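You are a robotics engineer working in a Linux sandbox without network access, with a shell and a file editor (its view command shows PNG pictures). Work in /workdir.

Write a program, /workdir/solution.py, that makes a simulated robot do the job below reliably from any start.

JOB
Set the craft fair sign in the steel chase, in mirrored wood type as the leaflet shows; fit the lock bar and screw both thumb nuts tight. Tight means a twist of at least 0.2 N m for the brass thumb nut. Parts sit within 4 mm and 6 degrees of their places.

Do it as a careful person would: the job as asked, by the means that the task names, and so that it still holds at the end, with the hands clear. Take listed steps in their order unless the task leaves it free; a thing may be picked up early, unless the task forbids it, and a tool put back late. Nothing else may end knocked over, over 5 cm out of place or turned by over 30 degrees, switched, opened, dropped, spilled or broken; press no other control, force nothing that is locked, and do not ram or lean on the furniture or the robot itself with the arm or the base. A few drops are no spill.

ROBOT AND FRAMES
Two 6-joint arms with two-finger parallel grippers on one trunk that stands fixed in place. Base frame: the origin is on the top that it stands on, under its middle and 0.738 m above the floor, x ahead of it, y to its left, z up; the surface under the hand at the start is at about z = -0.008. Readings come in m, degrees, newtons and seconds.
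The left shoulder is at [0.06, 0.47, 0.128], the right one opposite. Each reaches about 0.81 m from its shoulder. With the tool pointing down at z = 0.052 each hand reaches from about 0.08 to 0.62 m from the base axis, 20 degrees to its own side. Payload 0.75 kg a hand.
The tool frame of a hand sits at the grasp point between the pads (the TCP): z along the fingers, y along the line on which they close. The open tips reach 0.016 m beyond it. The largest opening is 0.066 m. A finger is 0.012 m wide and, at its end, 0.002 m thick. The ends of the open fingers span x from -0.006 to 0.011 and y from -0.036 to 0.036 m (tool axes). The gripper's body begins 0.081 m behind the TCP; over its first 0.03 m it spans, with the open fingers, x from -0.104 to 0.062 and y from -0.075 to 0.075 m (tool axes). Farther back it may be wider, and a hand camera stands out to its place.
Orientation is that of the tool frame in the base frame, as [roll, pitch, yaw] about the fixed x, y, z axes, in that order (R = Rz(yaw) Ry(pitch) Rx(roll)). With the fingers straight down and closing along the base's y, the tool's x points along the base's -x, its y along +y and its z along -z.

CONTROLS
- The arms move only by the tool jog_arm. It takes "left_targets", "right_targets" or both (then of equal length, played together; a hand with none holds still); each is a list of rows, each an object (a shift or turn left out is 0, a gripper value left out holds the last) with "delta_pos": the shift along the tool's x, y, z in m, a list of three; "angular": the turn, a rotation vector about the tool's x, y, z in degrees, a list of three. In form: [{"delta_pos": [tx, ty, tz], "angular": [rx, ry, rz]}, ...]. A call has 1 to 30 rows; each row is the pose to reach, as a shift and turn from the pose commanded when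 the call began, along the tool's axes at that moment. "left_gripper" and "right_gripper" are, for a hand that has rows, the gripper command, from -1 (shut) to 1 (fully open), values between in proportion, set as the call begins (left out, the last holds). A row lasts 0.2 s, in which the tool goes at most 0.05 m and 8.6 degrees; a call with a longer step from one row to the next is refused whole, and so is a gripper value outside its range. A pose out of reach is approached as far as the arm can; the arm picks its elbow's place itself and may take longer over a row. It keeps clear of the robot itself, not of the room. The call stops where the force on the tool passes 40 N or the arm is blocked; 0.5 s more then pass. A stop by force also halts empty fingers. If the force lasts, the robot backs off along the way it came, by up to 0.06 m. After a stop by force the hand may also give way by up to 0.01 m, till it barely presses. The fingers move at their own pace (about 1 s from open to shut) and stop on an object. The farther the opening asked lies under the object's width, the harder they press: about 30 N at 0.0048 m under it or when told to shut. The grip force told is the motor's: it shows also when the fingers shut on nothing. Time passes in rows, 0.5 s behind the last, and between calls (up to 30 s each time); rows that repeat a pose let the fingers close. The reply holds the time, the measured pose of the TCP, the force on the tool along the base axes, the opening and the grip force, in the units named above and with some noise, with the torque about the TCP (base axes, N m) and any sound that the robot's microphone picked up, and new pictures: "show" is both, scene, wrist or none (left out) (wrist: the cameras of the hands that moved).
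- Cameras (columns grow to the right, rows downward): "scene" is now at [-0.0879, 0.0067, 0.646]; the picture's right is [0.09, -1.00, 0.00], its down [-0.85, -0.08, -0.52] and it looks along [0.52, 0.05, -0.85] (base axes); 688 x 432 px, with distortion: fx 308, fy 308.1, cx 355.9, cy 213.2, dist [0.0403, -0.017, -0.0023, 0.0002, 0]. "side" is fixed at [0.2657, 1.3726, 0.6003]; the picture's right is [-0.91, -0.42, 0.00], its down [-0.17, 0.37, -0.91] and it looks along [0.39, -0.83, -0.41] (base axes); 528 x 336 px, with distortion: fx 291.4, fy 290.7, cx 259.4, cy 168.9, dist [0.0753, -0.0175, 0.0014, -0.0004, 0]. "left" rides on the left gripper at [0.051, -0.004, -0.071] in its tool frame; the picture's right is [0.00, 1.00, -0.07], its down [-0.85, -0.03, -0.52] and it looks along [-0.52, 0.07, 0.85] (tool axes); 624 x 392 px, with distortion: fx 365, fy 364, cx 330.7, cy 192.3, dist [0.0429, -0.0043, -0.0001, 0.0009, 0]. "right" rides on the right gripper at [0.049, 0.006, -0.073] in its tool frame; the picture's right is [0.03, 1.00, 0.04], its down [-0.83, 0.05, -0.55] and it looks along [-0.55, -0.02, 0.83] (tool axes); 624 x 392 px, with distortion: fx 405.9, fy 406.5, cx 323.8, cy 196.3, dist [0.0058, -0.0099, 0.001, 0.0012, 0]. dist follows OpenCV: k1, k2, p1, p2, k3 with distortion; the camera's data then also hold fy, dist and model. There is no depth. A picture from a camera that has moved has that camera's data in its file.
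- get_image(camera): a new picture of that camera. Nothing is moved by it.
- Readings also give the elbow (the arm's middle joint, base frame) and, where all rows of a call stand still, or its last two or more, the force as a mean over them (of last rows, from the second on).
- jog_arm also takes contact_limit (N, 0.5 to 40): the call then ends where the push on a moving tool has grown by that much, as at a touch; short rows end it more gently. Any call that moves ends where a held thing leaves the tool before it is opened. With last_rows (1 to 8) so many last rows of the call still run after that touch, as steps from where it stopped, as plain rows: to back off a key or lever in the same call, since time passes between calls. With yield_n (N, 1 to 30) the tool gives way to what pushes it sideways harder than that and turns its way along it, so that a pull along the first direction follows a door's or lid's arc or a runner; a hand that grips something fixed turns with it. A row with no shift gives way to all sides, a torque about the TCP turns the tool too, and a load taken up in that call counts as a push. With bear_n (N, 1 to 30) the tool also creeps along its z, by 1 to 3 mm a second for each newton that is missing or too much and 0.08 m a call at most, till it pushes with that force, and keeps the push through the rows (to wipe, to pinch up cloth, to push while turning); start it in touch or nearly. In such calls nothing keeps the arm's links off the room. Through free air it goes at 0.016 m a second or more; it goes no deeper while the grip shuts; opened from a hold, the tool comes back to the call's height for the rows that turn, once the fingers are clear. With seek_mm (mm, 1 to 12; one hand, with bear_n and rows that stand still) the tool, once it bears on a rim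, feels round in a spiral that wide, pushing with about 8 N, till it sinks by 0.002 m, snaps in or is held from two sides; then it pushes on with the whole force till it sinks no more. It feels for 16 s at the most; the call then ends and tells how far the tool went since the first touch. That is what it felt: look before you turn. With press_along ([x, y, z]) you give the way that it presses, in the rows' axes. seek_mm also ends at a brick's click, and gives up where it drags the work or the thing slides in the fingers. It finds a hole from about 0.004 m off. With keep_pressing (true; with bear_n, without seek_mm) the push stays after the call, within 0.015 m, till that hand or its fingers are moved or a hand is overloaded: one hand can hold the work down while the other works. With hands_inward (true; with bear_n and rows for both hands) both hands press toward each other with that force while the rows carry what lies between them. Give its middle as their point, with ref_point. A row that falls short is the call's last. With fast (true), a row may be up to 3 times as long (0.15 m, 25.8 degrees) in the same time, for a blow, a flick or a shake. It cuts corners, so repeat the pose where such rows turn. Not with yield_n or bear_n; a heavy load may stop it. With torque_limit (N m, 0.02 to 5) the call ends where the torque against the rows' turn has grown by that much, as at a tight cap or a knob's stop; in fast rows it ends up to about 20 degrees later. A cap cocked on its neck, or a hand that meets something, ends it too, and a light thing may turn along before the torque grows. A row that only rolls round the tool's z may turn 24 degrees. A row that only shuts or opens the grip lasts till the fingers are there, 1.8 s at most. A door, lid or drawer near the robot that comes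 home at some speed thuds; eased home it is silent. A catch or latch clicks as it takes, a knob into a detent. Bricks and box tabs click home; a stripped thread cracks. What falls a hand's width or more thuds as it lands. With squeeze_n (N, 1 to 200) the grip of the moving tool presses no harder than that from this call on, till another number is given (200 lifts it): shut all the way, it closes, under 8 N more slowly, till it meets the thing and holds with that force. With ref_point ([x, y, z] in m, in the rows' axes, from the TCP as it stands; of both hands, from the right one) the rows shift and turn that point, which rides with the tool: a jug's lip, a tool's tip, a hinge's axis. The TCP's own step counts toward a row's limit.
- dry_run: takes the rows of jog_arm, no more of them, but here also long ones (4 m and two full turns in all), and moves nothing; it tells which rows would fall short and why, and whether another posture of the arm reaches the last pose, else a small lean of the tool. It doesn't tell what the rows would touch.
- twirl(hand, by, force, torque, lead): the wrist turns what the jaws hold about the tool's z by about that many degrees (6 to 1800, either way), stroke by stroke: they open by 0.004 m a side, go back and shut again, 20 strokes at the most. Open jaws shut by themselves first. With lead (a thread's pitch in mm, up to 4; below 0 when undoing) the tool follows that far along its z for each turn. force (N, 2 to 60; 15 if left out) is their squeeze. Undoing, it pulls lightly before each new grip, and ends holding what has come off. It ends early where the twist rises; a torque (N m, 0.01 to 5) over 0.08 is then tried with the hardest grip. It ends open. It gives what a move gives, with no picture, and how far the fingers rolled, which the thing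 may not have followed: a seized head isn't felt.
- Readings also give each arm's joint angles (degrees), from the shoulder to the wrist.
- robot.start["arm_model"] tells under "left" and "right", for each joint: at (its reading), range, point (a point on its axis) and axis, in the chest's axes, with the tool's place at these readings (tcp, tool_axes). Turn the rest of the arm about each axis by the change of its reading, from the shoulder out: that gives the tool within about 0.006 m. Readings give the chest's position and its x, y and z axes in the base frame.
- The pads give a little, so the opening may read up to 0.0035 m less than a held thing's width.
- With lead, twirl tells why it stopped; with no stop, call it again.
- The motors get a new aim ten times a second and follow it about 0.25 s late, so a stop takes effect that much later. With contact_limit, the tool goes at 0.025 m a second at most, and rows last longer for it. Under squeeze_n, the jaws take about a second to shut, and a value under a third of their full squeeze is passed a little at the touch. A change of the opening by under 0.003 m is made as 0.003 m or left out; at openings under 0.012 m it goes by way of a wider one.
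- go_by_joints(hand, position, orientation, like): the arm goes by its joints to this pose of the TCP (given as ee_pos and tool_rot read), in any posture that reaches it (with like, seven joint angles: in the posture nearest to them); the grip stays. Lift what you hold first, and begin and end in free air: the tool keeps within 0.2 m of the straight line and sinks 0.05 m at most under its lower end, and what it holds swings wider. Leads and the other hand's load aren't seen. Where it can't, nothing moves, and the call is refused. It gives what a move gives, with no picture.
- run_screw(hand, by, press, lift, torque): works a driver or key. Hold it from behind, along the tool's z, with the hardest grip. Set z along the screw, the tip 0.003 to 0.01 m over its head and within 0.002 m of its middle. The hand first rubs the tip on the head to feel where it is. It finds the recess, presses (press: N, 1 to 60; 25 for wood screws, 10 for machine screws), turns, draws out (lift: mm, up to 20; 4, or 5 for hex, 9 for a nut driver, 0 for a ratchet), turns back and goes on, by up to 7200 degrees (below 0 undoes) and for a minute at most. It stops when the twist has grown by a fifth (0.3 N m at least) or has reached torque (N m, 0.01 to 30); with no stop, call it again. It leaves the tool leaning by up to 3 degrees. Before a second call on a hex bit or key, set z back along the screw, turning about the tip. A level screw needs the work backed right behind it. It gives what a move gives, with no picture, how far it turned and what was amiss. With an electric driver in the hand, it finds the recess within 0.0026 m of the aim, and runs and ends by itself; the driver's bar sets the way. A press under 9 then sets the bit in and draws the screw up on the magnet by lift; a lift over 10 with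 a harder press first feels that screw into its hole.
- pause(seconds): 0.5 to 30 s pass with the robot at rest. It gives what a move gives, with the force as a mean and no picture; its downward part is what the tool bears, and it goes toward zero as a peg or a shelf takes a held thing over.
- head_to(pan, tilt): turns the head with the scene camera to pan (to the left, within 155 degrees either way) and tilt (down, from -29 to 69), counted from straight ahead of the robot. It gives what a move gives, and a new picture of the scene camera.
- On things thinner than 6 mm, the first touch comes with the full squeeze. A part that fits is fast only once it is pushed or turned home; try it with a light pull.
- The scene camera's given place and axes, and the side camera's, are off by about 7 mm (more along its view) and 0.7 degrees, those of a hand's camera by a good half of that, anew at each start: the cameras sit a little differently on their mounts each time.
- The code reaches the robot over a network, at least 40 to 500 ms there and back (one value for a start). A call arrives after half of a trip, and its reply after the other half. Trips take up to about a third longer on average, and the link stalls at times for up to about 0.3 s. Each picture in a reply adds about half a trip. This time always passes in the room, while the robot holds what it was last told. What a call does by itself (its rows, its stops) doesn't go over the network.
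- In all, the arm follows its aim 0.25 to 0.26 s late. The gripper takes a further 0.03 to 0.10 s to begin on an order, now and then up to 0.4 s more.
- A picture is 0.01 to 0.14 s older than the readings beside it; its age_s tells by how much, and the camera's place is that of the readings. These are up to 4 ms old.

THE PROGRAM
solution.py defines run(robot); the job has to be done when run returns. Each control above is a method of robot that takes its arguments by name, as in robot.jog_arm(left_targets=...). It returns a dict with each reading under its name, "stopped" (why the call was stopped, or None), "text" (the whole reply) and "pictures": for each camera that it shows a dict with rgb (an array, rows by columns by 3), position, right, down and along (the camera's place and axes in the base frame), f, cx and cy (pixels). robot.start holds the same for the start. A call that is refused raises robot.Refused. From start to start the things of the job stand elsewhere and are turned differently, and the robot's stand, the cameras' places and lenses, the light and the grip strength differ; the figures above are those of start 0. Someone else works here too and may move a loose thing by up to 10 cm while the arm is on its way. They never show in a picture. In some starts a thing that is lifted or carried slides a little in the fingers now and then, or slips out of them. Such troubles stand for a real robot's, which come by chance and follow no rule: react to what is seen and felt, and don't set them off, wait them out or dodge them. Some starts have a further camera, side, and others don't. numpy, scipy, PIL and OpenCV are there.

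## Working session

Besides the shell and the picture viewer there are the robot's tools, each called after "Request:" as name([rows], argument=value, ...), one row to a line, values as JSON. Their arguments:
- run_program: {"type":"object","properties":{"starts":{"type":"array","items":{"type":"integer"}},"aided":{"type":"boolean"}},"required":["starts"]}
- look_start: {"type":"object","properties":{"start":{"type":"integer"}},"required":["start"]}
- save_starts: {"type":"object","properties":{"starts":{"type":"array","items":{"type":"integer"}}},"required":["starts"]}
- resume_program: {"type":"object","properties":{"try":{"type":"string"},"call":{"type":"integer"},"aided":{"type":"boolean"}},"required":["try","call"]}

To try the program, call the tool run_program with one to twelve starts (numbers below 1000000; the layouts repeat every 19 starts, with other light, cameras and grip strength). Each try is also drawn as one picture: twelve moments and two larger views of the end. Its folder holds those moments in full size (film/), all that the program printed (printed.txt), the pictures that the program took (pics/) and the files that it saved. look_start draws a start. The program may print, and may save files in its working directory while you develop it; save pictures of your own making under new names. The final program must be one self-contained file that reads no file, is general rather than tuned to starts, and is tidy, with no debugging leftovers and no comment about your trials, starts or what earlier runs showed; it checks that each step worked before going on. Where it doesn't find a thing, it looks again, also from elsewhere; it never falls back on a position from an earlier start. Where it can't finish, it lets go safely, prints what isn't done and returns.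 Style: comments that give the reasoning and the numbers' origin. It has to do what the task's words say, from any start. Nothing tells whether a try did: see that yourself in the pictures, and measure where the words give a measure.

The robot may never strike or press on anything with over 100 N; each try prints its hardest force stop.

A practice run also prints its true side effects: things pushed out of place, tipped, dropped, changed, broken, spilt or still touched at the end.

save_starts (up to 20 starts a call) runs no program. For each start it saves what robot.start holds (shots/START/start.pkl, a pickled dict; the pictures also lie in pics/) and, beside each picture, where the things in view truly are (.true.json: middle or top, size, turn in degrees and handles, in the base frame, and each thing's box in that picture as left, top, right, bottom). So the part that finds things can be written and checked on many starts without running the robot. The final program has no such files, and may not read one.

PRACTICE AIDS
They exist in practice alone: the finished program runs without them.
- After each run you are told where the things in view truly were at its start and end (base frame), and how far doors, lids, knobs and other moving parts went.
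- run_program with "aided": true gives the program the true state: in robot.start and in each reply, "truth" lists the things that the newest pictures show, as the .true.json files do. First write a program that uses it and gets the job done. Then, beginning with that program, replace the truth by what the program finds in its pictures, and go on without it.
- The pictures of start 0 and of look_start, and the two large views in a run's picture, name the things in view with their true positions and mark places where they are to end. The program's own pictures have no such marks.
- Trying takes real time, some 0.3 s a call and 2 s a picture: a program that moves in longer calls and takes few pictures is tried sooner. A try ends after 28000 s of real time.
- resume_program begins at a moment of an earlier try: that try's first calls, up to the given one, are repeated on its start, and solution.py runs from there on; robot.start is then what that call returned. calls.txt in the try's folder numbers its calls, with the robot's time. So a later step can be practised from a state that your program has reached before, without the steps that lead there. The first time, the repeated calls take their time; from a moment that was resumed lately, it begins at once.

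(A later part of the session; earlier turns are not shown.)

```bash
cd /workdir && ls runs | tail -20 && cut -c1-170 runs/027_start25/notes.txt | head -250
```

```text
025_start3
026_start0
026_start1
026_start13
026_start17
026_start18
026_start3
026_start4
027_start19
027_start20
027_start21
027_start22
027_start23
027_start24
027_start25
027_start26
027_start27
027_start28
027_start29
027_start30
31 mount [-5.68 -3.06  7.33 -0.02 -0.   -0.36] 1.00 0.06
44 mount [-2.35 -1.2   3.6   0.58 -0.16  0.08] 1.00 0.08
44   unread [-207. -297.    1.] [-0.99  0.16 -0.  ] 0.69 -0.02 2
44   unread [-205. -297.    1.] [ 0.99 -0.16  0.  ] 0.69 0.00 2
44 survey 1.00 AFR*CIFATR 2 1
44 move letter R [ -76. -330.   11.] 0 right False [-140. -222.    0.] tilt 0 0
48   down [ 0.39 -0.99  0.02]
49   shut -1.1 [ 0.47 -1.17 -0.26] 30.2
52   held [-0.21 -0.06  0.23  0.03 -0.68  0.11] 0.89
56   placed True [-0.12  0.62 -0.    0.   -0.    0.01]
56 move letter R [-140. -222.   11.] 0 left True [-19. 106.   9.] tilt 20 20
62   down [-1.03  1.35 -2.85]
65   shut -1.0 [-0.64 -0.68  0.16] 29.8
70   held [ 0.67  0.03 -1.58 -0.14 -0.09  0.15] 0.85
70   chase [0.32 0.16 0.07] 0.85 75
72   low [-4.67 -3.31  1.52]
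73   home [-0.71 -1.05  1.49] [-4.0, 1.3, 11.1]
76   chase [-0.04  0.03  0.04] 0.80 88
76   placed True [-0.54 -0.38 -0.    0.   -0.    0.19]
76   off 0 [-0.39 -0.46 -0.    0.14]
76 move letter I [-152.  404.   11.] 0 left False [-81. 237.   0.] tilt 13 13
80   down [ 0.57  0.13 -0.34]
81   shut -1.0 [ 0.48  0.32 -0.64] 30.1
84   held [ 0.18  0.19 -1.13 -0.59 -0.51 -0.05] 0.76
88   placed True [-0.29  0.4   0.   -0.   -0.    0.13]
88 move letter I [-81. 237.  11.] 0 left True [-20.  86.   9.] tilt 0 0
92   down [-0.76 -0.15 -0.57]
93   shut -1.1 [-1.03  0.24 -1.05] 30.3
97   held [-0.4  -0.07  0.18  0.22 -0.21 -0.09] 0.78
97   chase [ 0.1  -0.06 -0.01] 0.80 81
99   low [-3.54 -3.95  1.01]
100   home [-0.58 -1.37  0.21] [-3.8, 1.0, 13.4]
103   chase [-0.1   0.01  0.01] 0.79 109
103   placed True [-0.32 -0.67 -0.    0.    0.    0.1 ]
103   off 1 [-0.28  0.08 -0.    0.  ] [-0.15 -0.69 -0.    0.09]
103 move letter A [-100.  314.   11.] 0 left True [-22.  65.   9.] tilt 0 0
107   down [-0.91 -0.78 -0.67]
109   shut -1.0 [ 0.48 -0.04 -1.21] 29.7
112   held [ 0.65 -0.24 -1.22  1.01 -0.54  0.31] 0.77
112   chase [ 0.15 -0.04  0.01] 0.76 90
114   low [-2.42 -3.08  1.41]
115   home [-0.64 -0.97  0.82] [-5.4, 1.5, 8.7]
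118   chase [-0.23 -0.05 -0.04] 0.73 116
118   placed True [-0.73 -0.56 -0.    0.   -0.   -0.2 ]
118   off 2 [-0.28 -0.03 -0.    0.04] [-0.19 -0.19 -0.    0.08] [-0.51 -0.55 -0.    0.16]
118 move letter F [-36. 368.  11.] 0 left True [-24.  41.   9.] tilt 0 0
122   down [-1.02 -0.49 -1.06]
123   shut -1.1 [-1.12 -0.49 -1.56] 29.7
127   held [-0.96  0.01 -1.46 -0.24 -0.59 -0.25] 0.85
127   chase [-0.21  0.85 -0.15] 0.88 192
131   low [-3.93 -3.62  1.02]
132   home [-0.81 -2.15  0.79] [-1.9, -0.7, 12.3]
135   chase [ 0.08  0.03 -0.01] 0.89 230
135   placed True [-0.27 -1.82 -0.   -0.   -0.    0.1 ]
135   off 3 [-0.19 -0.19 -0.    0.08] [-0.51 -0.55 -0.    0.16] [-0.19 -1.87 -0.    0.11]
135 move flower [ -23. -329.   11.] 1 right True [-26.  15.   9.] tilt 20 20
140   down [ 0.48 -0.71 -0.32]
141   shut -1.1 [ 0.07 -0.9  -0.71] 30.2
144   held [ 1.33 -0.33  0.07  1.1   2.12  0.37] 0.77
144   chase [ 0.18 -0.02 -0.05] 0.88 98
146   low [-4.25 -6.16  0.83]
147   home [-0.76 -0.27  1.23] [2.8, 5.3, 0.4]
150   chase [-0.04 -0.41  0.01] 0.90 153
150   placed True [-0.68 -2.06 -0.   -0.    0.    0.09]
150   off 4 [-0.51 -0.55 -0.    0.16] [-0.19 -1.87 -0.    0.11] [-0.49 -1.7  -0.    0.09]
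150 move letter T [-166.  210.   11.] 0 left True [-28. -12.   9.] tilt 0 0
156   down [-0.29  0.16 -1.25]
157   shut -1.1 [-0.21  0.12 -1.64] 30.3
160   held [-0.89 -0.07 -0.78  0.42  0.54  0.18] 0.85
160   chase [-0.28 -0.68  0.03] 0.83 155
162   low [-3.01 -4.59  0.48]
163   home [-0.67 -2.05 -0.57] [0.6, -4.0, 9.1]
166   chase [ 0.06 -0.12 -0.  ] 0.86 198
166   placed True [-0.13 -1.23 -0.   -0.    0.    0.12]
166   off 5 [-0.19 -1.87 -0.    0.11] [-0.49 -1.7  -0.    0.09] [-0.1  -1.12 -0.    0.13]
166 move letter F [ 12. 397.  11.] 0 left True [-31. -35.   9.] tilt 0 0
170   down [-0.94  0.41 -0.69]
171   shut -1.0 [-1.14  0.32 -1.39] 30.3
174   held [-0.45 -0.03 -1.33 -0.03 -0.78 -0.28] 0.84
174   chase [-0.1  -0.09  0.02] 0.83 135
177   low [-4.41 -4.47  0.86]
178   home [-0.74 -1.49  0.61] [-1.1, -2.7, 11.8]
181   chase [0.04 0.01 0.  ] 0.81 180
181   placed True [-0.26 -1.49 -0.   -0.    0.    0.16]
181   off 6 [-0.49 -1.7  -0.    0.09] [-0.11 -0.2  -0.    0.03] [-0.17 -1.53 -0.    0.16]
181 move letter A [-133. -416.   11.] 0 right True [-33. -59.   9.] tilt 0 0
186   down [ 0.38 -1.25  0.16]
188   shut -1.0 [-0.26  0.35 -0.11] 30.2
192   held [-0.26 -0.3  -0.23  0.63 -0.63 -0.18] 0.87
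192   chase [ 0.25  0.05 -0.12] 0.81 101
195   low [-3.21 -5.43  1.51]
196   home [-0.85  1.03  1.11] [6.5, 12.4, 2.2]
199   chase [-0.17  0.06  0.09] 0.83 149
199   placed True [-0.51 -0.46 -0.   -0.    0.    0.23]
199   off 7 [-0.11 -0.2  -0.    0.03] [-0.17 -1.53 -0.    0.16] [-0.37 -0.56 -0.    0.14]
205   unread [-207. -297.    1.] [-0.99  0.14 -0.  ] 0.74 -0.09 3
205   unread [-205. -297.    1.] [ 0.99 -0.14  0.  ] 0.74 -0.01 3
205 move letter R [-205. -297.    1.] 90 right False [-143. -222.    3.] tilt 38 39
207 move letter R [-205. -297.   -0.] 90 right False [  49. -103.    3.] tilt 38 39
212   down [ 1.6  -0.32  0.03]
214   shut -1.1 [-0.05 -0.73  0.41] 30.0
217   held [ 0.69  0.02 -1.61 -0.05  1.46 -0.21] 0.97
221   placed False [  2.72  -0.43  -3.32  -2.26 -14.27   0.  ]
223 search [ -2. -96.   0.]
225 search [ -8. -56.   0.]
225   unread [-44. 152.  11.] [-0.  0. -1.] 0.51 0.00 2
225   unread [-44. 152.  11.] [-0.  0. -1.] 0.51 0.00 2
227 search [ 42. -98.   0.]
227   unread [  45. -103.   13.] [ 0.99 -0.16  0.  ] 0.55 0.00 2
227   unread [  43. -102.   13.] [-0.99  0.16 -0.  ] 0.55 0.01 2
227   unread [  47. -109.   17.] [0.15 0.99 0.  ] 0.56 0.00 2
227   unread [  47. -111.   17.] [-0.14 -0.99 -0.  ] 0.56 0.01 2
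227   unread [-44. 150.  17.] [ 0.09  1.   -0.  ] 0.46 0.00 2
227   unread [-44. 148.  17.] [-0.09 -1.    0.  ] 0.46 -0.25 2
227   unread [  47. -103.   11.] [ 0.  0. -1.] 0.89 0.00 2
227   unread [  47. -103.   11.] [ 0.  0. -1.] 0.89 0.00 2
227   unread [-44. 152.  11.] [-0.  0. -1.] 0.51 0.00 2
227   unread [-44. 152.  11.] [-0.  0. -1.] 0.51 0.00 2
237   unread [  47. -103.   11.] [ 0. -0. -1.] 0.87 0.00 3
237   unread [  47. -103.   11.] [ 0. -0. -1.] 0.87 0.00 3
237 move letter R [  47. -103.   11.] 180 right False [-100. -239.   18.] tilt 38 39
239 move letter R [  48. -103.   10.] 180 left False [ 94. 108.  22.] tilt 38 38
243 move letter R [  47. -104.   10.] 179 right False [-109. -226.   22.] tilt 38 39
246 move letter R [  48. -102.   10.] 180 left False [ 94. 108.  22.] tilt 38 39
256   unread [  47. -103.   11.] [ 0. -0. -1.] 0.84 0.00 3
256   unread [  47. -103.   11.] [ 0. -0. -1.] 0.84 0.00 3
256 move letter R [  47. -103.   11.] 180 right False [-100. -239.   18.] tilt 38 39
258 move letter R [  48. -103.   10.] 180 left False [109. 108.  22.] tilt 38 38
262 move letter R [  47. -104.   10.] 179 right False [-109. -226.   22.] tilt 38 39
265 move letter R [  48. -102.   10.] 180 left False [109. 108.  22.] tilt 38 39
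275   unread [  47. -103.   11.] [ 0. -0. -1.] 0.84 0.00 3
275   unread [  47. -103.   11.] [ 0. -0. -1.] 0.84 0.00 3
275 move letter R [  47. -103.   11.] 180 right False [-100. -239.   18.] tilt 38 39
277 move letter R [  48. -103.   10.] 180 left False [109. 108.  22.] tilt 38 38
281 move letter R [  47. -104.   10.] 179 right False [-109. -226.   22.] tilt 38 39
284 move letter R [  48. -102.   10.] 180 left False [109. 108.  22.] tilt 38 39
294   unread [  47. -103.   11.] [ 0. -0. -1.] 0.83 0.00 3
294   unread [  47. -103.   11.] [ 0. -0. -1.] 0.83 0.00 3
294 move letter R [  47. -103.   11.] 180 right False [-100. -239.   18.] tilt 38 39
296 move letter R [  48. -103.   10.] 180 left False [109. 108.  22.] tilt 38 38
300 move letter R [  47. -104.   10.] 179 right False [-109. -226.   22.] tilt 38 38
303 move letter R [  47. -102.   10.] 180 left False [109. 108.  22.] tilt 38 38
313   unread [  47. -103.   11.] [ 0. -0. -1.] 0.83 0.00 3
313   unread [  47. -103.   11.] [ 0. -0. -1.] 0.83 0.00 3
313 move letter R [  47. -103.   11.] 180 right False [-100. -239.   18.] tilt 38 39
315 move letter R [  48. -103.   10.] 180 left False [109. 108.  22.] tilt 38 38
319 move letter R [  47. -104.   10.] 179 right False [-109. -226.   22.] tilt 38 38
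322 move letter R [  48. -102.   10.] 180 left False [109. 108.  22.] tilt 38 38
332   unread [  47. -103.   11.] [ 0. -0. -1.] 0.83 0.00 3
332   unread [  47. -103.   11.] [ 0. -0. -1.] 0.83 0.00 3
332 move letter R [  47. -103.   11.] 180 right False [-100. -239.   18.] tilt 38 38
334 move letter R [  48. -103.   10.] 179 left False [109. 108.  22.] tilt 38 38
338 move letter R [  47. -104.   10.] 179 right False [-109. -226.   22.] tilt 38 38
341 move letter R [  48. -102.   10.] 180 left False [109. 108.  22.] tilt 38 38
351   unread [  47. -103.   11.] [ 0. -0. -1.] 0.84 0.00 3
351   unread [  47. -103.   11.] [ 0. -0. -1.] 0.84 0.00 3
351 move letter R [  47. -103.   11.] 180 right False [-100. -239.   18.] tilt 38 39
353 move letter R [  48. -103.   10.] 180 left False [109. 108.  22.] tilt 38 39
357 move letter R [  47. -104.   10.] 179 right False [-109. -226.   22.] tilt 38 38
360 move letter R [  48. -102.   10.] 179 left False [109. 108.  22.] tilt 38 38
370   unread [  47. -103.   11.] [ 0. -0. -1.] 0.84 0.00 3
370   unread [  47. -103.   11.] [ 0. -0. -1.] 0.84 0.00 3
370 move letter R [  47. -103.   11.] 180 right False [-100. -239.   18.] tilt 38 39
372 move letter R [  48. -103.   10.] 179 left False [109. 108.  22.] tilt 38 39
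376 move letter R [  47. -104.   10.] 179 right False [-109. -226.   22.] tilt 38 38
379 move letter R [  48. -102.   10.] 179 left False [109. 108.  22.] tilt 38 38
389   unread [  47. -103.   11.] [ 0. -0. -1.] 0.83 0.00 3
389   unread [  47. -103.   11.] [ 0. -0. -1.] 0.83 0.00 3
389 move letter R [  47. -103.   11.] 180 right False [-100. -239.   18.] tilt 38 39
393   down [-1.07  0.14 -0.71]
394   shut -1.1 [-0.69  1.03 -0.52] 29.2
397   held [ 0.44  0.16 -0.65  1.22  0.52  1.2 ] 0.90
401   placed False [ 0.31 -0.05 -4.86  2.12 13.57  0.  ]
403 search [ -64. -244.    0.]
405 search [ -72. -202.    0.]
405   unread [-106. -238.   13.] [-0.99  0.11 -0.  ] 0.82 -0.00 2
405   unread [-104. -238.   13.] [ 0.99 -0.11  0.  ] 0.82 0.00 2
405   unread [-103. -238.   17.] [ 0.99 -0.12  0.  ] 0.56 0.00 2
405   unread [-106. -238.   17.] [-0.99  0.12 -0.  ] 0.56 -0.00 2
405   unread [-102. -238.   11.] [ 0.  0. -1.] 0.60 0.00 2
405   unread [-102. -238.   11.] [ 0.  0. -1.] 0.60 0.00 2
411   unread [-106. -238.   13.] [-0.99  0.13 -0.  ] 0.80 0.14 3
411   unread [-104. -238.   13.] [ 0.99 -0.13 -0.  ] 0.79 -0.01 3
411 move letter R [-106. -238.   13.] 90 right False [-137. -223.    3.] tilt 38 39
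415   down [-0.44 -0.47 -0.17]
416   shut -1.0 [-0.15 -0.07 -0.27] 29.9
419   held [-1.47 -0.04  0.75  0.83 -0.2   0.83] 0.93
423   placed False [-2.53  0.29 -3.06  1.5  13.24 -0.  ]
425 search [ -88. -232.    0.]
425 move letter R [-137. -223.   11.] 0 right True [-35. -86.   9.] tilt 0 0
429   down [-0.06 -0.31  0.84]
430   shut -1.1 [-0.05 -0.1   0.84] 30.3
433   held [-0.6  -0.17  0.94  0.49 -0.92  0.36] 0.83
433   chase [0.14 0.7  0.07] 0.89 160
435   low [-3.12 -5.05  2.13]
436   home [-0.44 -0.09  1.46] [6.7, 14.0, 0.3]
439   chase [-0.12  0.01 -0.01] 0.89 165
439   placed True [-0.47 -1.16  0.   -0.    0.    0.25]
439   off 8 [-0.54 -0.89 -0.    0.25] [-0.2  -0.99 -0.    0.27] [-0.23 -1.2   0.    0.26]
439 move letter C [   5. -397.   11.] 0 right True [ -37. -111.    9.] tilt 0 0
443   down [ 1.35 -0.34  0.09]
446   shut -1.1 [-0.55 -0.89  0.45] 30.0
450   held [-1.49 -0.2   0.9   0.7  -0.71  1.26] 0.75
450   chase [ 0.21 -0.81 -0.06] 0.87 53
455   low [-2.42  0.16  2.75]
456   home [-0.7  -0.95  0.28] [-6.0, -7.1, 5.8]
459   chase [-0.11 -0.06 -0.01] 0.87 87
459   placed True [-0.71 -1.01 -0.   -0.    0.    0.33]
459   off 9 [-0.2  -0.99 -0.    0.27] [-0.23 -1.2   0.    0.26] [-0.5  -0.99 -0.    0.34]
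467   whole chase [-0.07  0.47  0.06] 0.90
467 inspected [-0.45 -0.11 -0.    0.  ] [-0.73 -0.19 -0.    0.01] [-0.71 -0.36 -0.    0.16] [-0.76 -0.49 -0.    0.02] [-0.96 -0.27 -0.    0.17] [-0.96 -0.3  -0.    0.14] 
467 move letter F [-32. -35.  20.] 0 left True [-30. -34.   9.] tilt 0 0
469   chase [-0.07  0.15  0.04] 0.80 191
471   down [ 0.29  0.6  -0.95]
472   shut -1.1 [ 0.29  0.71 -1.16] 30.0
473   home [-0.7  -1.82 -1.35] [1.0, -2.7, 6.5]
476   chase [-0.04 -0.04 -0.01] 0.83 180
476   placed True [-0.44 -2.4  -0.   -0.   -0.   -0.05]
476   off 6 [-1.05 -0.11 -0.    0.33] [-1.02 -0.25 -0.    0.38] [-0.19 -2.39 -0.    0.04]
476 move flower [-27.  15.  20.] 0 left True [-26.  15.   9.] tilt 0 0
478   chase [-0.04  0.03 -0.04] 0.77 160
480   down [ 0.39  1.16 -1.36]
481   shut -1.0 [ 0.39  1.38 -1.37] 29.5
482   home [-0.52 -0.51 -1.2 ] [-4.2, 0.8, 4.0]
485   chase [ 0.01 -0.01 -0.02] 0.81 146
485   placed True [-0.31 -1.59 -0.   -0.   -0.   -0.02]
485   off 4 [-1.08 -0.07 -0.    0.02] [-1.22 -0.33 -0.    0.14] [-0.2 -1.6 -0.   0. ]
485 move letter F [-25.  40.  20.] 0 left True [-24.  41.   9.] tilt 0 0
487   chase [ 0.   -0.06 -0.01] 0.77 146
489   down [-0.37  0.89 -0.53]
490   shut -1.1 [-0.37  0.91 -0.64] 29.9
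491   home [-0.66 -1.21 -0.75] [-2.6, 0.4, 9.5]
494   chase [-0.02  0.03  0.02] 0.78 132
494   placed True [-0.27 -2.   -0.   -0.   -0.    0.15]
494   off 3 [-0.64 -0.14 -0.    0.04] [-1.01 -0.24 -0.    0.16] [-0.07 -2.05 -0.    0.14]
500   whole chase [ 0.16 -0.11  0.02] 0.90
500 inspected [-0.67 -0.1  -0.    0.01] [-1.03 -0.2  -0.    0.13] [-1.21 -0.4  -0.    0.02] [-0.35 -1.96 -0.    0.04] [-0.46 -1.75 -0.    0.06] [-1.19 -1.8  -0.    0.  ] 
500 move letter A [-23.  65.  20.] 0 left True [-22.  65.   9.] tilt 0 0
502   chase [-0.1   0.03 -0.02] 0.75 130
504   down [-1.03  1.41 -1.51]
506   shut -1.0 [ 0.45 -0.79 -2.56] 29.7
507   home [-0.64 -1.36 -0.88] [-2.4, 0.5, 4.4]
510   chase [-0.03  0.02  0.01] 0.77 118
510   placed True [-0.55 -0.56 -0.   -0.   -0.    0.12]
510   off 2 [-0.3  -0.01 -0.    0.09] [-0.19 -0.17 -0.    0.05] [-0.46 -0.63 -0.    0.11]
510 move letter T [-30. -14.  20.] 0 left True [-29. -12.   9.] tilt 0 0
512   chase [0.08 0.11 0.06] 0.82 178
514   down [ 0.23  1.71 -0.71]
516   shut -1.1 [ 0.59 -0.24 -1.04] 30.1
517   home [-0.38 -1.59 -1.2 ] [0.8, -4.8, 10.3]
```

```bash
cd /workdir && cat src/70_shop.py src/72_handle.py src/75_type.py
```

```text
# ------------------------------------------------------------------------------------------------
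# Getting about and looking
# ------------------------------------------------------------------------------------------------

# The first looks, in the base frame: a picture from OVERVIEW mm covers about this spacing.
OVERVIEW = 280
SURVEY = {"left": (540, 380, 220, 60), "right": (-110, -280)}
SURVEY_AHEAD = (150, 275, 400)
# The ray, in the camera's axes, on which a thing is well clear of the fingers and the picture's rim.
AIM = unit(np.array([0, -0.24, 1]))


class Shop:
    """The robot at the bench."""

    def __init__(self, robot):
        self.rig, self.bench = Rig(robot), Bench()
        self.arms = self.rig.arms
        self.parked = set()
        # The moves whose part is in the fingers.
        self.held = ()

    @staticmethod
    def parking(arm):
        """In the base frame: high before its own shoulder, out of the other arm's reach."""
        return shift(300, 420 * arm.side, 250) @ TOOL_DOWN

    @property
    def base(self):
        return self.arms[0].locator.base

    @property
    def last_spot(self):
        """Where the hand that is at work is."""
        return min((arm.pose[:3, 3] for arm in self.arms), key=lambda spot: spot[2])

    def park(self, arm):
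        if arm not in self.parked:
            self.move(arm, arm.locator.base @ self.parking(arm))
            self.parked.add(arm)

    def move(self, arm, tool, opening=None):
        """Takes a hand through free air, by the flattest path that has room."""
        arm.regain_command()
        goal, choices = arm.joints_for(tool), []
        for bulge in ((0, 0), (0, 25), (50, 25), (0, 60), (100, 60)):
            path = arm.swing(goal, *bulge)
            rooms = [self.bench.room(arm, arm.locator.true_pose(arm.linkage.tool(joints)), arm.opening) for joints in path]
            choices.append((min(rooms), path))
            if min(rooms) > min(22, rooms[0] - 2, rooms[-1] - 2):
                break
        self.parked.discard(arm)
        return arm.follow(max(choices, key=lambda choice: choice[0])[1], opening=opening)

    def travel(self, arm, tool, opening=None):
        """Like move, with the other arm out of the way."""
        for other in self.arms:
            if other is not arm:
                self.park(other)
        return self.move(arm, tool, opening)

    def look_at(self, point, distance=OVERVIEW, arms=None, toward_eye=Z):
        """Brings a camera to where it sees a point from about a direction; gives the arm, if any can."""
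        choices = []
        for arm, yaw, pitch in itertools.product(arms or self.arms, range(0, 360, 15), range(-30, 31, 10)):
            tool = turn(Z, yaw) @ TOOL_DOWN @ turn(Y, pitch)
            tool[:3, 3] = point - carry(tool @ arm.locator.mount, distance * AIM)
            joints, camera = arm.rough_joints(tool), tool @ arm.locator.mount
            if joint_room(joints) > 0:
                # Off the wanted direction is bad, and so is a long way or a view off the grid.
                beyond = camera[:3, 3] + camera[:3, 2] * camera[2, 3] / max(0.1, -camera[2, 2])
                cost = max(10, angle(camera[:3, 3] - point, toward_eye)) + abs(joints - arm.joints).max() / 25
                cost += np.maximum(abs(beyond[:2]) - BOARD + 60, 0).sum() / 8 + 6 * (arm in self.parked)
                choices.append((cost + 5 * abs(np.sin(yaw * DEGREE)), arm, tool))
        for _, arm, tool in sorted(choices, key=lambda choice: choice[0]):
            if self.bench.room(arm, tool, FULL_OPENING) > 20:
                self.travel(arm, tool, FULL_OPENING)
                return arm
        return None

    def look_round(self, part):
        """Pictures of a part from close by: from behind its face, from the side and from before it."""
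        before = unit(part.pose[:3, 2] * (1, 1, 0) + 0.01 * X)
        arms = (self.look_at(part.middle, 200, toward_eye=Z + 0.6 * side) for side in (-before, np.cross(Z, before), before))
        return [arm.look() for arm in arms if arm]

    def overview(self, arm):
        """Pictures of an arm's side of the bench. The first ones also calibrate its camera."""
        places = [(x, y, 10) for column, y in enumerate(SURVEY[arm.name]) for x in SURVEY_AHEAD[::(-1) ** column]]
        for aside in (0, 70, -70):
            views = [arm.picture() for place in carry(arm.locator.base, places) if self.look_at(place + aside * Y, arms=[arm])]
            if arm.locator.calibrate(views):
                return views
        raise Stuck("the work board was not found")

    def survey(self):
        """Parks the hands, looks over the bench and finds the chase and all else that shows."""
        for arm in 2 * self.arms:
            if not arm.in_step:
                arm.command = self.parking(arm)
                arm.regain_command()
                self.parked.add(arm)
        for arm in self.arms:
            if arm.locator.mount is None:
                arm.locator.mount = arm.picture().camera
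        views = [view for arm in self.arms for view in self.overview(arm)]
        bench = self.bench
        chase = self.search(find_chase, np.zeros(3), views)
        if not chase:
            raise Stuck("the chase was not found")
        # If the chase has been moved, what was in it has gone along.
        inside = bench.move_chase(chase.pose) if bench.of(CHASE) else [chase]
        bench.parts, bench.misses = list(inside), []
        if not bench.of(BAR):
            bench.parts += filter(None, [find_bar(views, chase.scale)])
        bench.note_small_parts(views, self.base)
        self.search(lambda _: len(bench.blocks) >= len(LINE), np.zeros(3), views)
        note('survey', bench.scale, ''.join(b.shape.sign for b in bench.blocks), len(bench.of(NUT)), len(bench.of(BAR)))  #DEV

    def search(self, find, around, views=()):
        """Looks at ever more of the bench, outward from a spot, till find gives something for the views."""
        views = list(views)
        cells = BENCH.reshape(-1, 3)
        unseen = (surroundings(cells + 20 * Z, self.base) > 5) & (abs(cells[:, :2]) < BOARD + 100).all(axis=1)
        unseen = unseen.reshape(ON_BOARD.shape)
        fresh = views
        while True:
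            for view in fresh:
                unseen &= cv2.erode(from_above(view, view.free, 15)[1].astype(np.uint8), disc(25)) == 0
            found = find(views)
            if found or not unseen.any():
                return found
            spots = BENCH[unseen]
            nearest = spots[norm(spots - around, axis=1).argmin()]
            unseen &= norm(BENCH - nearest, axis=2) > 40
            arm = self.look_at(spots[norm(spots - nearest, axis=1) < 70].mean(axis=0) + 15 * Z)
            fresh = [arm.look()] if arm else []
            views = views + fresh
            note('search', nearest)  #DEV
            if fresh and self.bench.of(CHASE):
                self.bench.note_small_parts(views[-6:], self.base)
# ------------------------------------------------------------------------------------------------
# Taking parts and putting them down
# ------------------------------------------------------------------------------------------------

# Tilted by more than this, the gripper's body would come down to the bench.
MOST_TILT = 38


@dataclass(eq=False)
class Move:
    """A way to take a part: the tool's pose and the part's width there, and the part's pose to be.

    If that is in the chase, the chase is given too.
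    """

    arm: Arm
    part: Part
    tool: np.ndarray
    width: float
    target: np.ndarray = None
    chase: Part = None

    def __post_init__(self):
        # The part's pose in the tool frame: as planned at first, later as seen.
        self.grip = inverse(self.tool) @ self.part.pose
        self.seat = self.chase and inverse(self.chase.pose) @ self.target
        self.opening = self.width + 12

    def there(self, offset=0):
        """The tool's pose that holds the part at its target, or shifted from it."""
        return moved(self.target, offset) @ inverse(self.grip)

    @property
    def error(self):
        """How far the held part is from its target."""
        return gap(self.target, self.arm.pose @ self.grip)[:3]

    @property
    def holds(self):
        # The pads give by up to 3.5 mm.
        return -4.5 < self.arm.opening - self.width < 1.5

    def possible(self, bench, tool, ignore=()):
        poses = tool, above(tool), backed_off(tool)
        return all(bench.reachable(self.arm, pose, self.opening, [self.part, *ignore], 0.5) for pose in poses)

    @property
    def cost(self):
        """Tilt is bad, and so are joints near their limits and, a little, a long way to the part."""
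        joints = [self.arm.rough_joints(tool) for tool in (self.tool, self.there())]
        cramped = max(0, 12 - min(map(joint_room, joints)))
        return angle(self.tool[:3, 2], -Z) + cramped + abs(joints[0] - self.arm.joints).max() / 60


def above(tool, least=42):
    """Lifted to where a held part passes 10 mm or more over the type and the studs."""
    return moved(tool, max(least, 76 - tool[2, 3]) * Z)


def backed_off(tool):
    """As high as above, but drawn back along the fingers, so that the camera still sees their place."""
    return tool @ shift(0, 0, (above(tool)[2, 3] - tool[2, 3]) / tool[2, 2])


def tool_at(point, closing, tilt):
    """The tool with its fingertips at a point, as steep as the closing line allows, then tilted."""
    forward = unit(closing * closing[2] - Z)
    return frame(np.c_[np.cross(closing, forward), closing, forward], point) @ turn(Y, tilt) @ shift(*-FINGERTIP)


def resting(part, axes, spot):
    """The part with these axes on the bench, its middle over a spot."""
    posed = replace(part, pose=frame(axes, 0))
    return replace(part, pose=frame(axes, spot - (*posed.middle[:2], posed.body()[:, 2].min())))


def toppled(part):
    """The part as it will lie on the board when it is let go."""
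    axes = part.pose[:3, :3].T
    up = axes[2] if part.lean < part.shape.rights_itself else max((*axes, *-axes), key=lambda axis: axis[2])
    return resting(part, aligned(part.pose, up, Z)[:3, :3], part.middle * (1, 1, 0))


def free_spots(bench, part):
    spots = lattice(np.r_[30 - BOARD, 0], np.r_[BOARD - 30, 0], 15)
    return spots[np.min([other.distance(spots + 5 * Z) for other in bench.parts if other is not part], axis=0) > 40]


def lies_free(bench, part):
    body = part.body(20)
    return (abs(body[:, :2]) < BOARD).all() and all(other.distance(body).min() > 15 for other in bench.parts)


def rightings(bench, arms, part):
    """Ways to take a part, the easiest first, each with the axes at which to let go of it.

    A part that lies face down gets as far as its side. One that is hemmed in beside the board may
    have to be lifted onto the board as it lies.
    """
    ways = []
    tilts = np.linspace(-MOST_TILT, MOST_TILT, 7)
    # The fingertips reach just past the part's middle, but in the chase they stay above the rail.
    depth = -3 if bench.chase.distance(part.middle) < 15 else 2
    for arm, (line, width), flip, tilt in itertools.product(arms, part.shape.grips, (1, -1), tilts):
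        closing = flip * part.pose[:3, :3] @ line
        if abs(closing[2]) > 0.75:
            continue
        move = Move(arm, part, tool_at(part.middle, closing, tilt) @ shift(0, 0, depth), part.scale * width)
        if not move.possible(bench, move.tool):
            continue
        if part.lean > 60 and ground(part.middle) < 0:
            ways.append((1000 + abs(tilt), move, part.pose[:3, :3]))
        back, across = -move.tool[:3, 2], np.cross(closing, part.pose[:3, 2])
        for up in (across, -across) if part.lean > 120 else (part.pose[:3, 2],):
            short = max(0, angle(back, up) - MOST_TILT - 0.5)
            if short < part.shape.rights_itself:
                up = spin(unit(np.cross(up, back)) * short * DEGREE) @ up
                cost = max(angle(back, Z), angle(back, up)) + 2 * short + replace(move, target=part.pose).cost / 2
                ways.append((cost, move, aligned(part.pose, up, Z)[:3, :3]))
    return [way[1:] for way in sorted(ways, key=lambda way: way[0])]


def staging_move(shop, part, goal, onward):
    """A way to put a part down face up on a free spot, from where onward has a move for it.

    That rights a part that leans or lies on its side, and hands one over to the other arm.
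    """
    bench, spots = shop.bench, free_spots(shop.bench, part)
    fetcher = min(shop.arms, key=lambda arm: arm.stretch(goal))
    rest = copy.copy(bench)
    rest.strike(part)
    for move, axes in rightings(bench, shop.arms, part):
        # A good spot is near the way, and from 250 to 510 mm before the shoulders of both arms.
        costs = norm(spots - goal, axis=1) + 1.2 * norm(spots - part.middle, axis=1)
        costs += sum(np.maximum(abs(arm.stretch(spots) - 380) - 130, 0) ** 2 / 8 for arm in (move.arm, fetcher))
        for yaw, spot in itertools.product(sorted(range(-180, 180, 30), key=abs), spots[np.argsort(costs)[:48:3]]):
            lain = resting(part, spin(Z * yaw * DEGREE) @ axes, spot)
            move.target = lain.pose
            if lies_free(rest, lain) and move.possible(rest, move.there()) and (lain.lean > 60 or onward(rest, toppled(lain))):
                return move
    raise Stuck(f"no hand can take the {part.shape.name} where it lies")


def look_closer(shop, part):
    """From afar, how a small part leans or lies can't be told for sure. Gives it as seen from close by."""
    if part.lean < 8 or part.shape is BAR:
        return part
    views = shop.look_round(part)
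    shop.bench.strike(part)
    shop.bench.note_small_parts(views, shop.base)
    return next((other for other in shop.bench.of(part.shape) if norm(other.middle - part.middle) < 20), None)


def approach(shop, part, plan):
    """Brings a hand over a part and gives the move planned from a close look; None if it is gone."""
    move = plan()
    for _ in range(4):
        arm = move.arm
        note('move', part.shape.name, part.middle.round(), round(part.lean), arm.name, bool(move.chase), move.target[:3, 3].round(), 'tilt', round(angle(move.tool[:3, 2], -Z)), round(angle(move.there()[:3, 2], -Z)))  #DEV
        shop.travel(arm, backed_off(move.tool), FULL_OPENING)
        view = arm.look()
        if shop.bench.chase.distance(part.middle) < 20:
            shop.bench.recheck_chase(view)
        if not shop.bench.recheck(part, view):
            note('  GONE')  #DEV
            return None
        move = plan()
        if move.arm is arm and max(apart(arm.pose, backed_off(move.tool))) < 16:
            return move
    return None


def take(shop, *moves):
    """Grips a part with one hand or both; False, with the hands lifted again, if that fails."""
    rig, arms = shop.rig, [move.arm for move in moves]
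    rig.grip(arms, moves[0].opening)
    down = rig.glide({move.arm: [move.tool @ shift(0, 0, -18), move.tool] for move in moves})
    note('  down', *[six(gap(m.tool, m.arm.pose))[:3] for m in moves])  #DEV
    # A hand that stays some mm short has come down on something.
    if down and all(gap(move.tool, move.arm.pose)[2] < 4 for move in moves):
        rig.settle({move.arm: move.tool for move in moves}, 1.2, under=4)
        rig.grip(arms, 0)
        note('  shut', *[f'{m.arm.opening - m.width:.1f} {six(gap(m.tool, m.arm.pose))[:3]} {rig.reply[m.arm.name + "_grasp_force"]}' for m in moves])  #DEV
        if all(move.holds for move in moves):
            shop.held = moves
            return True
    note('  MISSED')  #DEV
    shop.bench.misses += [move.tool for move in moves]
    let_go(shop, *moves)
    return False


def let_go(shop, *moves):
    shop.held = ()
    shop.rig.grip([move.arm for move in moves], max(move.opening for move in moves))
    shop.rig.glide({move.arm: [backed_off(move.arm.pose)] for move in moves}, 8)


def check_grip(shop, move):
    """Measures the part in the fingers, and the chase in the same picture; False if it isn't held."""
    if not move.holds:
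        note('  SLIPPED OUT', move.arm.opening)  #DEV
        return False
    if move.part.shape is BAR:
        # Held by its middle it shows just two edges, which don't tell how far away it is.
        return True
    view = move.arm.look()
    held = seen_again(replace(move.part, pose=move.arm.pose @ move.grip), view)
    note('  held', held and six(gap(move.grip, inverse(move.arm.pose) @ held.pose)), held and held.support)  #DEV
    if not held:
        # To put it on a free spot, the planned grip is good enough.
        return not move.chase
    move.part.pose, move.grip = held.pose, inverse(move.arm.pose) @ held.pose
    if move.chase:
        shop.bench.recheck_chase(view, move.part)
        move.target = move.chase.pose @ move.seat
    return True


def bring(shop, move):
    """Carries the gripped part to above its target; False if it got out of hand on the way."""
    shop.bench.strike(move.part)
    lifted = move.arm.glide(above(move.tool), pace=8) and move.holds
    return lifted and shop.travel(move.arm, above(move.there())) and check_grip(shop, move)


def slip_on(shop, moves, rise, depth):
    """Lowers each hand's hole by depth over its stud, whose top is rise above the move's target.

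    The studs' chamfer takes up 1 mm. Under pressure the soft joints would jump by more than that,
    so a part that lands on a stud's top is lifted again for a new aim.
    """
    rig = shop.rig
    for attempt in range(12):
        rig.glide({move.arm: [move.there((rise + 3.5) * Z)] for move in moves}, 4)
        if not all(check_grip(shop, move) for move in moves):
            return False
        # From the fourth try on the aim spirals outward, in case the pictures mislead.
        aside = 0.4 * np.sqrt(max(0, attempt - 2)) * turn(Z, 137 * attempt)[:3, 0]
        rig.settle({move.arm: move.there(aside + (rise + 2) * Z) for move in moves}, 0.45)
        note('  over stud', *[m.error - rise * Z for m in moves])  #DEV
        rig.glide({move.arm: [moved(move.arm.pose, aside + (rise - depth) * Z - move.error)] for move in moves}, 2)
        note('  on stud', *[m.error - rise * Z for m in moves])  #DEV
        # A part that was pushed up in the fingers would pass for one that sank.
        if not all(check_grip(shop, move) for move in moves if move.error[2] < rise - 2.3):
            return False
        moves = [move for move in moves if move.error[2] > rise - 2.3 or norm(move.error[:2]) > 3]
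        if not moves:
            return True
    return False


def release(shop, move):
    """Lets go of a part at its target and looks where it has come to lie; gives the picture.

    The bar and a block whose sign wasn't read take more than one picture, so they are sought anew.
    """
    let_go(shop, move)
    part, view = move.part, move.arm.look()
    part.pose = move.target
    if move.chase:
        shop.bench.recheck_chase(view, part)
    else:
        part.pose = toppled(part).pose
    if not part.unread and part.shape is not BAR:
        shop.bench.recheck(part, view)
    note('  placed', part in shop.bench.parts, six(gap(move.target, part.pose)))  #DEV
    return view


def stage(shop, move):
    if take(shop, move) and bring(shop, move):
        # A leaning part has to touch the board, or it slides off the lower finger and tips the wrong way.
        move.arm.glide(move.there(-2 * Z), pace=4)
        release(shop, move)


def fetch(shop, part, goal, direct):
    """Grips a part for the move that direct gives for it, and gives that move.

    If there is none, the part is put down where there will be one, and None is given.
    """
    move = approach(shop, part, lambda: direct(shop.bench, part) or staging_move(shop, part, goal, direct))
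    if move and not move.chase:
        stage(shop, move)
    return move if move and move.chase and take(shop, move) else None


def set_down_poses(bench, move):
    """The tool's poses that hold a part, turned as it is, just over a free spot; the nearest first."""
    spots, hand = free_spots(bench, move.part), move.arm.pose
    for height, spot in itertools.product((2, 6, 12), spots[np.argsort(norm(spots - hand[:3, 3], axis=1))[:120]]):
        lain = resting(move.part, (hand @ move.grip)[:3, :3], spot + height * Z)
        if lies_free(bench, lain) and move.possible(bench, lain.pose @ inverse(move.grip)):
            yield lain.pose @ inverse(move.grip)


def put_away(shop):
    """Frees the hands after a move that failed. What is still in them is let go just over the bench."""
    moves, bench = shop.held, shop.bench
    if not moves:
        return
    note('  PUT AWAY', [m.arm.opening for m in moves])  #DEV
    for move in moves:
        bench.strike(move.part)
    if moves[0].part.shape is NUT and norm(moves[0].error) < 3:
        # Its thread may have taken, and would lift the chase.
        let_go(shop, *moves)
        return
    shop.rig.glide({move.arm: [above(move.arm.pose, 0)] for move in moves})
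    if all(move.arm.opening < 6 for move in moves):
        shop.held = ()
        return
    if len(moves) == 2:
        shop.rig.glide({move.arm: [above(move.tool), moved(move.tool, 2 * Z)] for move in moves})
    else:
        tool = next(set_down_poses(bench, moves[0]), moves[0].tool)
        shop.travel(moves[0].arm, above(tool))
        moves[0].arm.glide(tool, pace=4)
    let_go(shop, *moves)
# ------------------------------------------------------------------------------------------------
# Setting the type
# ------------------------------------------------------------------------------------------------

# A block is taken by its ends, with the fingertips this high up it: in the chase they are then
# 3.4 mm above the rail.
SETTING_GRIP = 13
# A hand stops up to 2 mm off its aim. So a block comes down this far from the rail and from its
# neighbour, and is then pushed as far beyond them; the arm gives by a mm for each newton.
PLAY = 3.5


def setting_move(bench, arms, block, index):
    """The best way to take a block straight to its place in the line, if there is one."""
    if block.lean > 8:
        return None
    moves = []
    for arm, flip, tilt, way in itertools.product(arms, (1, -1), (0, 10, -10, 20, -20), block.shape.ways):
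        tool = tool_at(block.point((SETTING_GRIP + abs(tilt) / 20) * Z), flip * block.pose[:3, 1], tilt)
        moves.append(Move(arm, block, tool, block.scale * BLOCK_LENGTH, bench.place(index) @ turn(Z, way), bench.chase))
    if bench.block_in(index) is block:
        moves = [move for move in moves if apart(block.pose, move.target)[1] < 90]
    # With the camera over the free end of the line, the block shows better.
    moves.sort(key=lambda move: move.cost + (move.there()[:3, 0] @ bench.chase.pose[:3, 1] > 0))
    line = bench.line
    return next((move for move in moves if move.possible(bench, move.tool, line) and move.possible(bench, move.there(), line)), None)


def over_place(bench, move, *offset):
    """The tool's pose for the block at an offset in the chase's axes, the fingers clear of the rail."""
    tips = carry(move.there(), hand_points(round(move.width))[0])[:, 2].min()
    return move.there(bench.chase.pose[:3, :3] @ offset + max(0, bench.scale * RAIL_TOP + 1.5 - tips - offset[2]) * Z)


def lower_block(shop, move, index):
    """Lowers the held block into the chase; False if it comes down on something."""
    arm, bench = move.arm, shop.bench
    pose = functools.partial(over_place, bench, move)
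    neighbour = bench.block_in(index - 1) if index else None
    along = -PLAY + (min(0, bench.off_place(neighbour, index - 1)[1]) if neighbour else 0)
    arm.glide(pose(-PLAY, along, BLOCK_TOP + 5))
    shop.rig.settle({arm: pose(-PLAY, along, BLOCK_TOP + 5)}, 1.2, 3, 3)
    if index == len(LINE) - 1:
        # The last gap has under 3 mm of play. Still above the end block, the block presses the
        # line together, and then slides down along its neighbour.
        height = RAIL_TOP - PLATE_TOP + 3.5
        arm.glide(pose(-PLAY, along, height), pose(-PLAY, PLAY, height), pace=2.5)
        along = 0.5
    arm.glide(pose(-PLAY, along, 2), pace=3)
    note('  low', move.error @ bench.chase.pose[:3, :3])  #DEV
    return move.holds and gap(pose(-PLAY, along, 2), arm.pose)[2] < 3.5


def push_home(shop, move, index):
    """Slides the held block against its neighbour, then against the rail, and sets it down."""
    pose = functools.partial(over_place, shop.bench, move)
    if index < len(LINE) - 1:
        move.arm.glide(pose(-1, PLAY, 1.5), pose(PLAY, 1, 1.5), pose(PLAY, 1, -0.5), pace=2.5)
    else:
        move.arm.glide(pose(PLAY, -1.3, 1.5), pose(PLAY, -1.3, -0.5), pace=2.5)
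    note('  home', move.error @ shop.bench.chase.pose[:3, :3], shop.rig.reply[move.arm.name + '_ft_force'])  #DEV


def snug(bench, index):
    """Whether a place has its block, with no corner in the way of the bar, which has 1.3 mm to spare."""
    block = bench.block_in(index)
    if not block:
        return False
    toward_rail, along, _, degrees = bench.off_place(block, index)
    return abs(toward_rail) + block.shape.width / 2 * degrees * DEGREE < 1.1 and along > -3.5 and degrees < 3


def in_the_way(bench, block, index):
    """What lies where a block has to come down, if anything does."""
    landing = replace(block, pose=moved(bench.place(index), bench.chase.pose[:3, :3] @ (-PLAY, -PLAY, 0)))
    others = (part for part in bench.parts if part not in (bench.chase, block, *bench.line[:index]))
    return next((part for part in others if part.distance(landing.body(6)).min() < 1), None)


def set_block(shop, index):
    """Takes the next step toward having a place of the line filled."""
    bench = shop.bench
    shape, place = BLOCKS[LINE[index]], bench.place(index)[:3, 3]

    def loose(_views=()):
        line = bench.line
        return [block for block in bench.of(shape) if block not in line]

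    block = standing = bench.block_in(index)
    if not standing:
        # Of two like letters, a dropped one has to be found first: it may lie in the way.
        shop.search(lambda views: len(bench.of(shape)) >= LINE.count(shape.sign) and loose(), shop.last_spot)
        if not loose():
            raise Stuck(f"the {shape.name} was not found")
        block = min(loose(), key=lambda block: norm(block.middle - place))
        if obstacle := in_the_way(bench, block, index):
            note('IN THE WAY', obstacle.shape.name)  #DEV
            obstacle = look_closer(shop, obstacle)
            if move := obstacle and approach(shop, obstacle, lambda: staging_move(shop, obstacle, place, lambda *_: True)):
                stage(shop, move)
            return
    block = look_closer(shop, block)
    move = block and fetch(shop, block, place, lambda on, part: setting_move(on, shop.arms, part, index))
    if move and (bench.block_in(index) is block or bring(shop, move) and lower_block(shop, move, index)):
        push_home(shop, move, index)
        view = release(shop, move)
        for neighbour in filter(None, bench.line[max(0, index - 2):index]):
            if readings(neighbour, [view]):
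                bench.recheck(neighbour, view)
        note('  off', index, *[bench.off_place(b, k) for k, b in enumerate(bench.line) if b and index - 2 <= k <= index])  #DEV


def inspect_line(shop):
    """Measures the chase and each block of the line once more; later work may have pushed them."""
    bench, views = shop.bench, {}
    for group in np.array_split(np.arange(len(LINE)), 3):
        if arm := shop.look_at(bench.chase.point(slot(group[1]) + BLOCK_TOP * Z), 190):
            views[arm.look()] = group
    bench.refind_chase(views)
    for view, group in views.items():
        for block in filter(None, [bench.block_in(index) for index in group]):
            bench.recheck(block, view)
    note('inspected', *[b and bench.off_place(b, k) for k, b in enumerate(bench.line)])  #DEV


def set_line(shop):
    inspected = False
    for _ in range(45):
        index = next((index for index in range(len(LINE)) if not snug(shop.bench, index)), None)
        if index is not None:
            set_block(shop, index)
            put_away(shop)
        elif inspected:
            return
        else:
            inspect_line(shop)
        inspected = index is None
    raise Stuck("the type would not go into the chase")
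```

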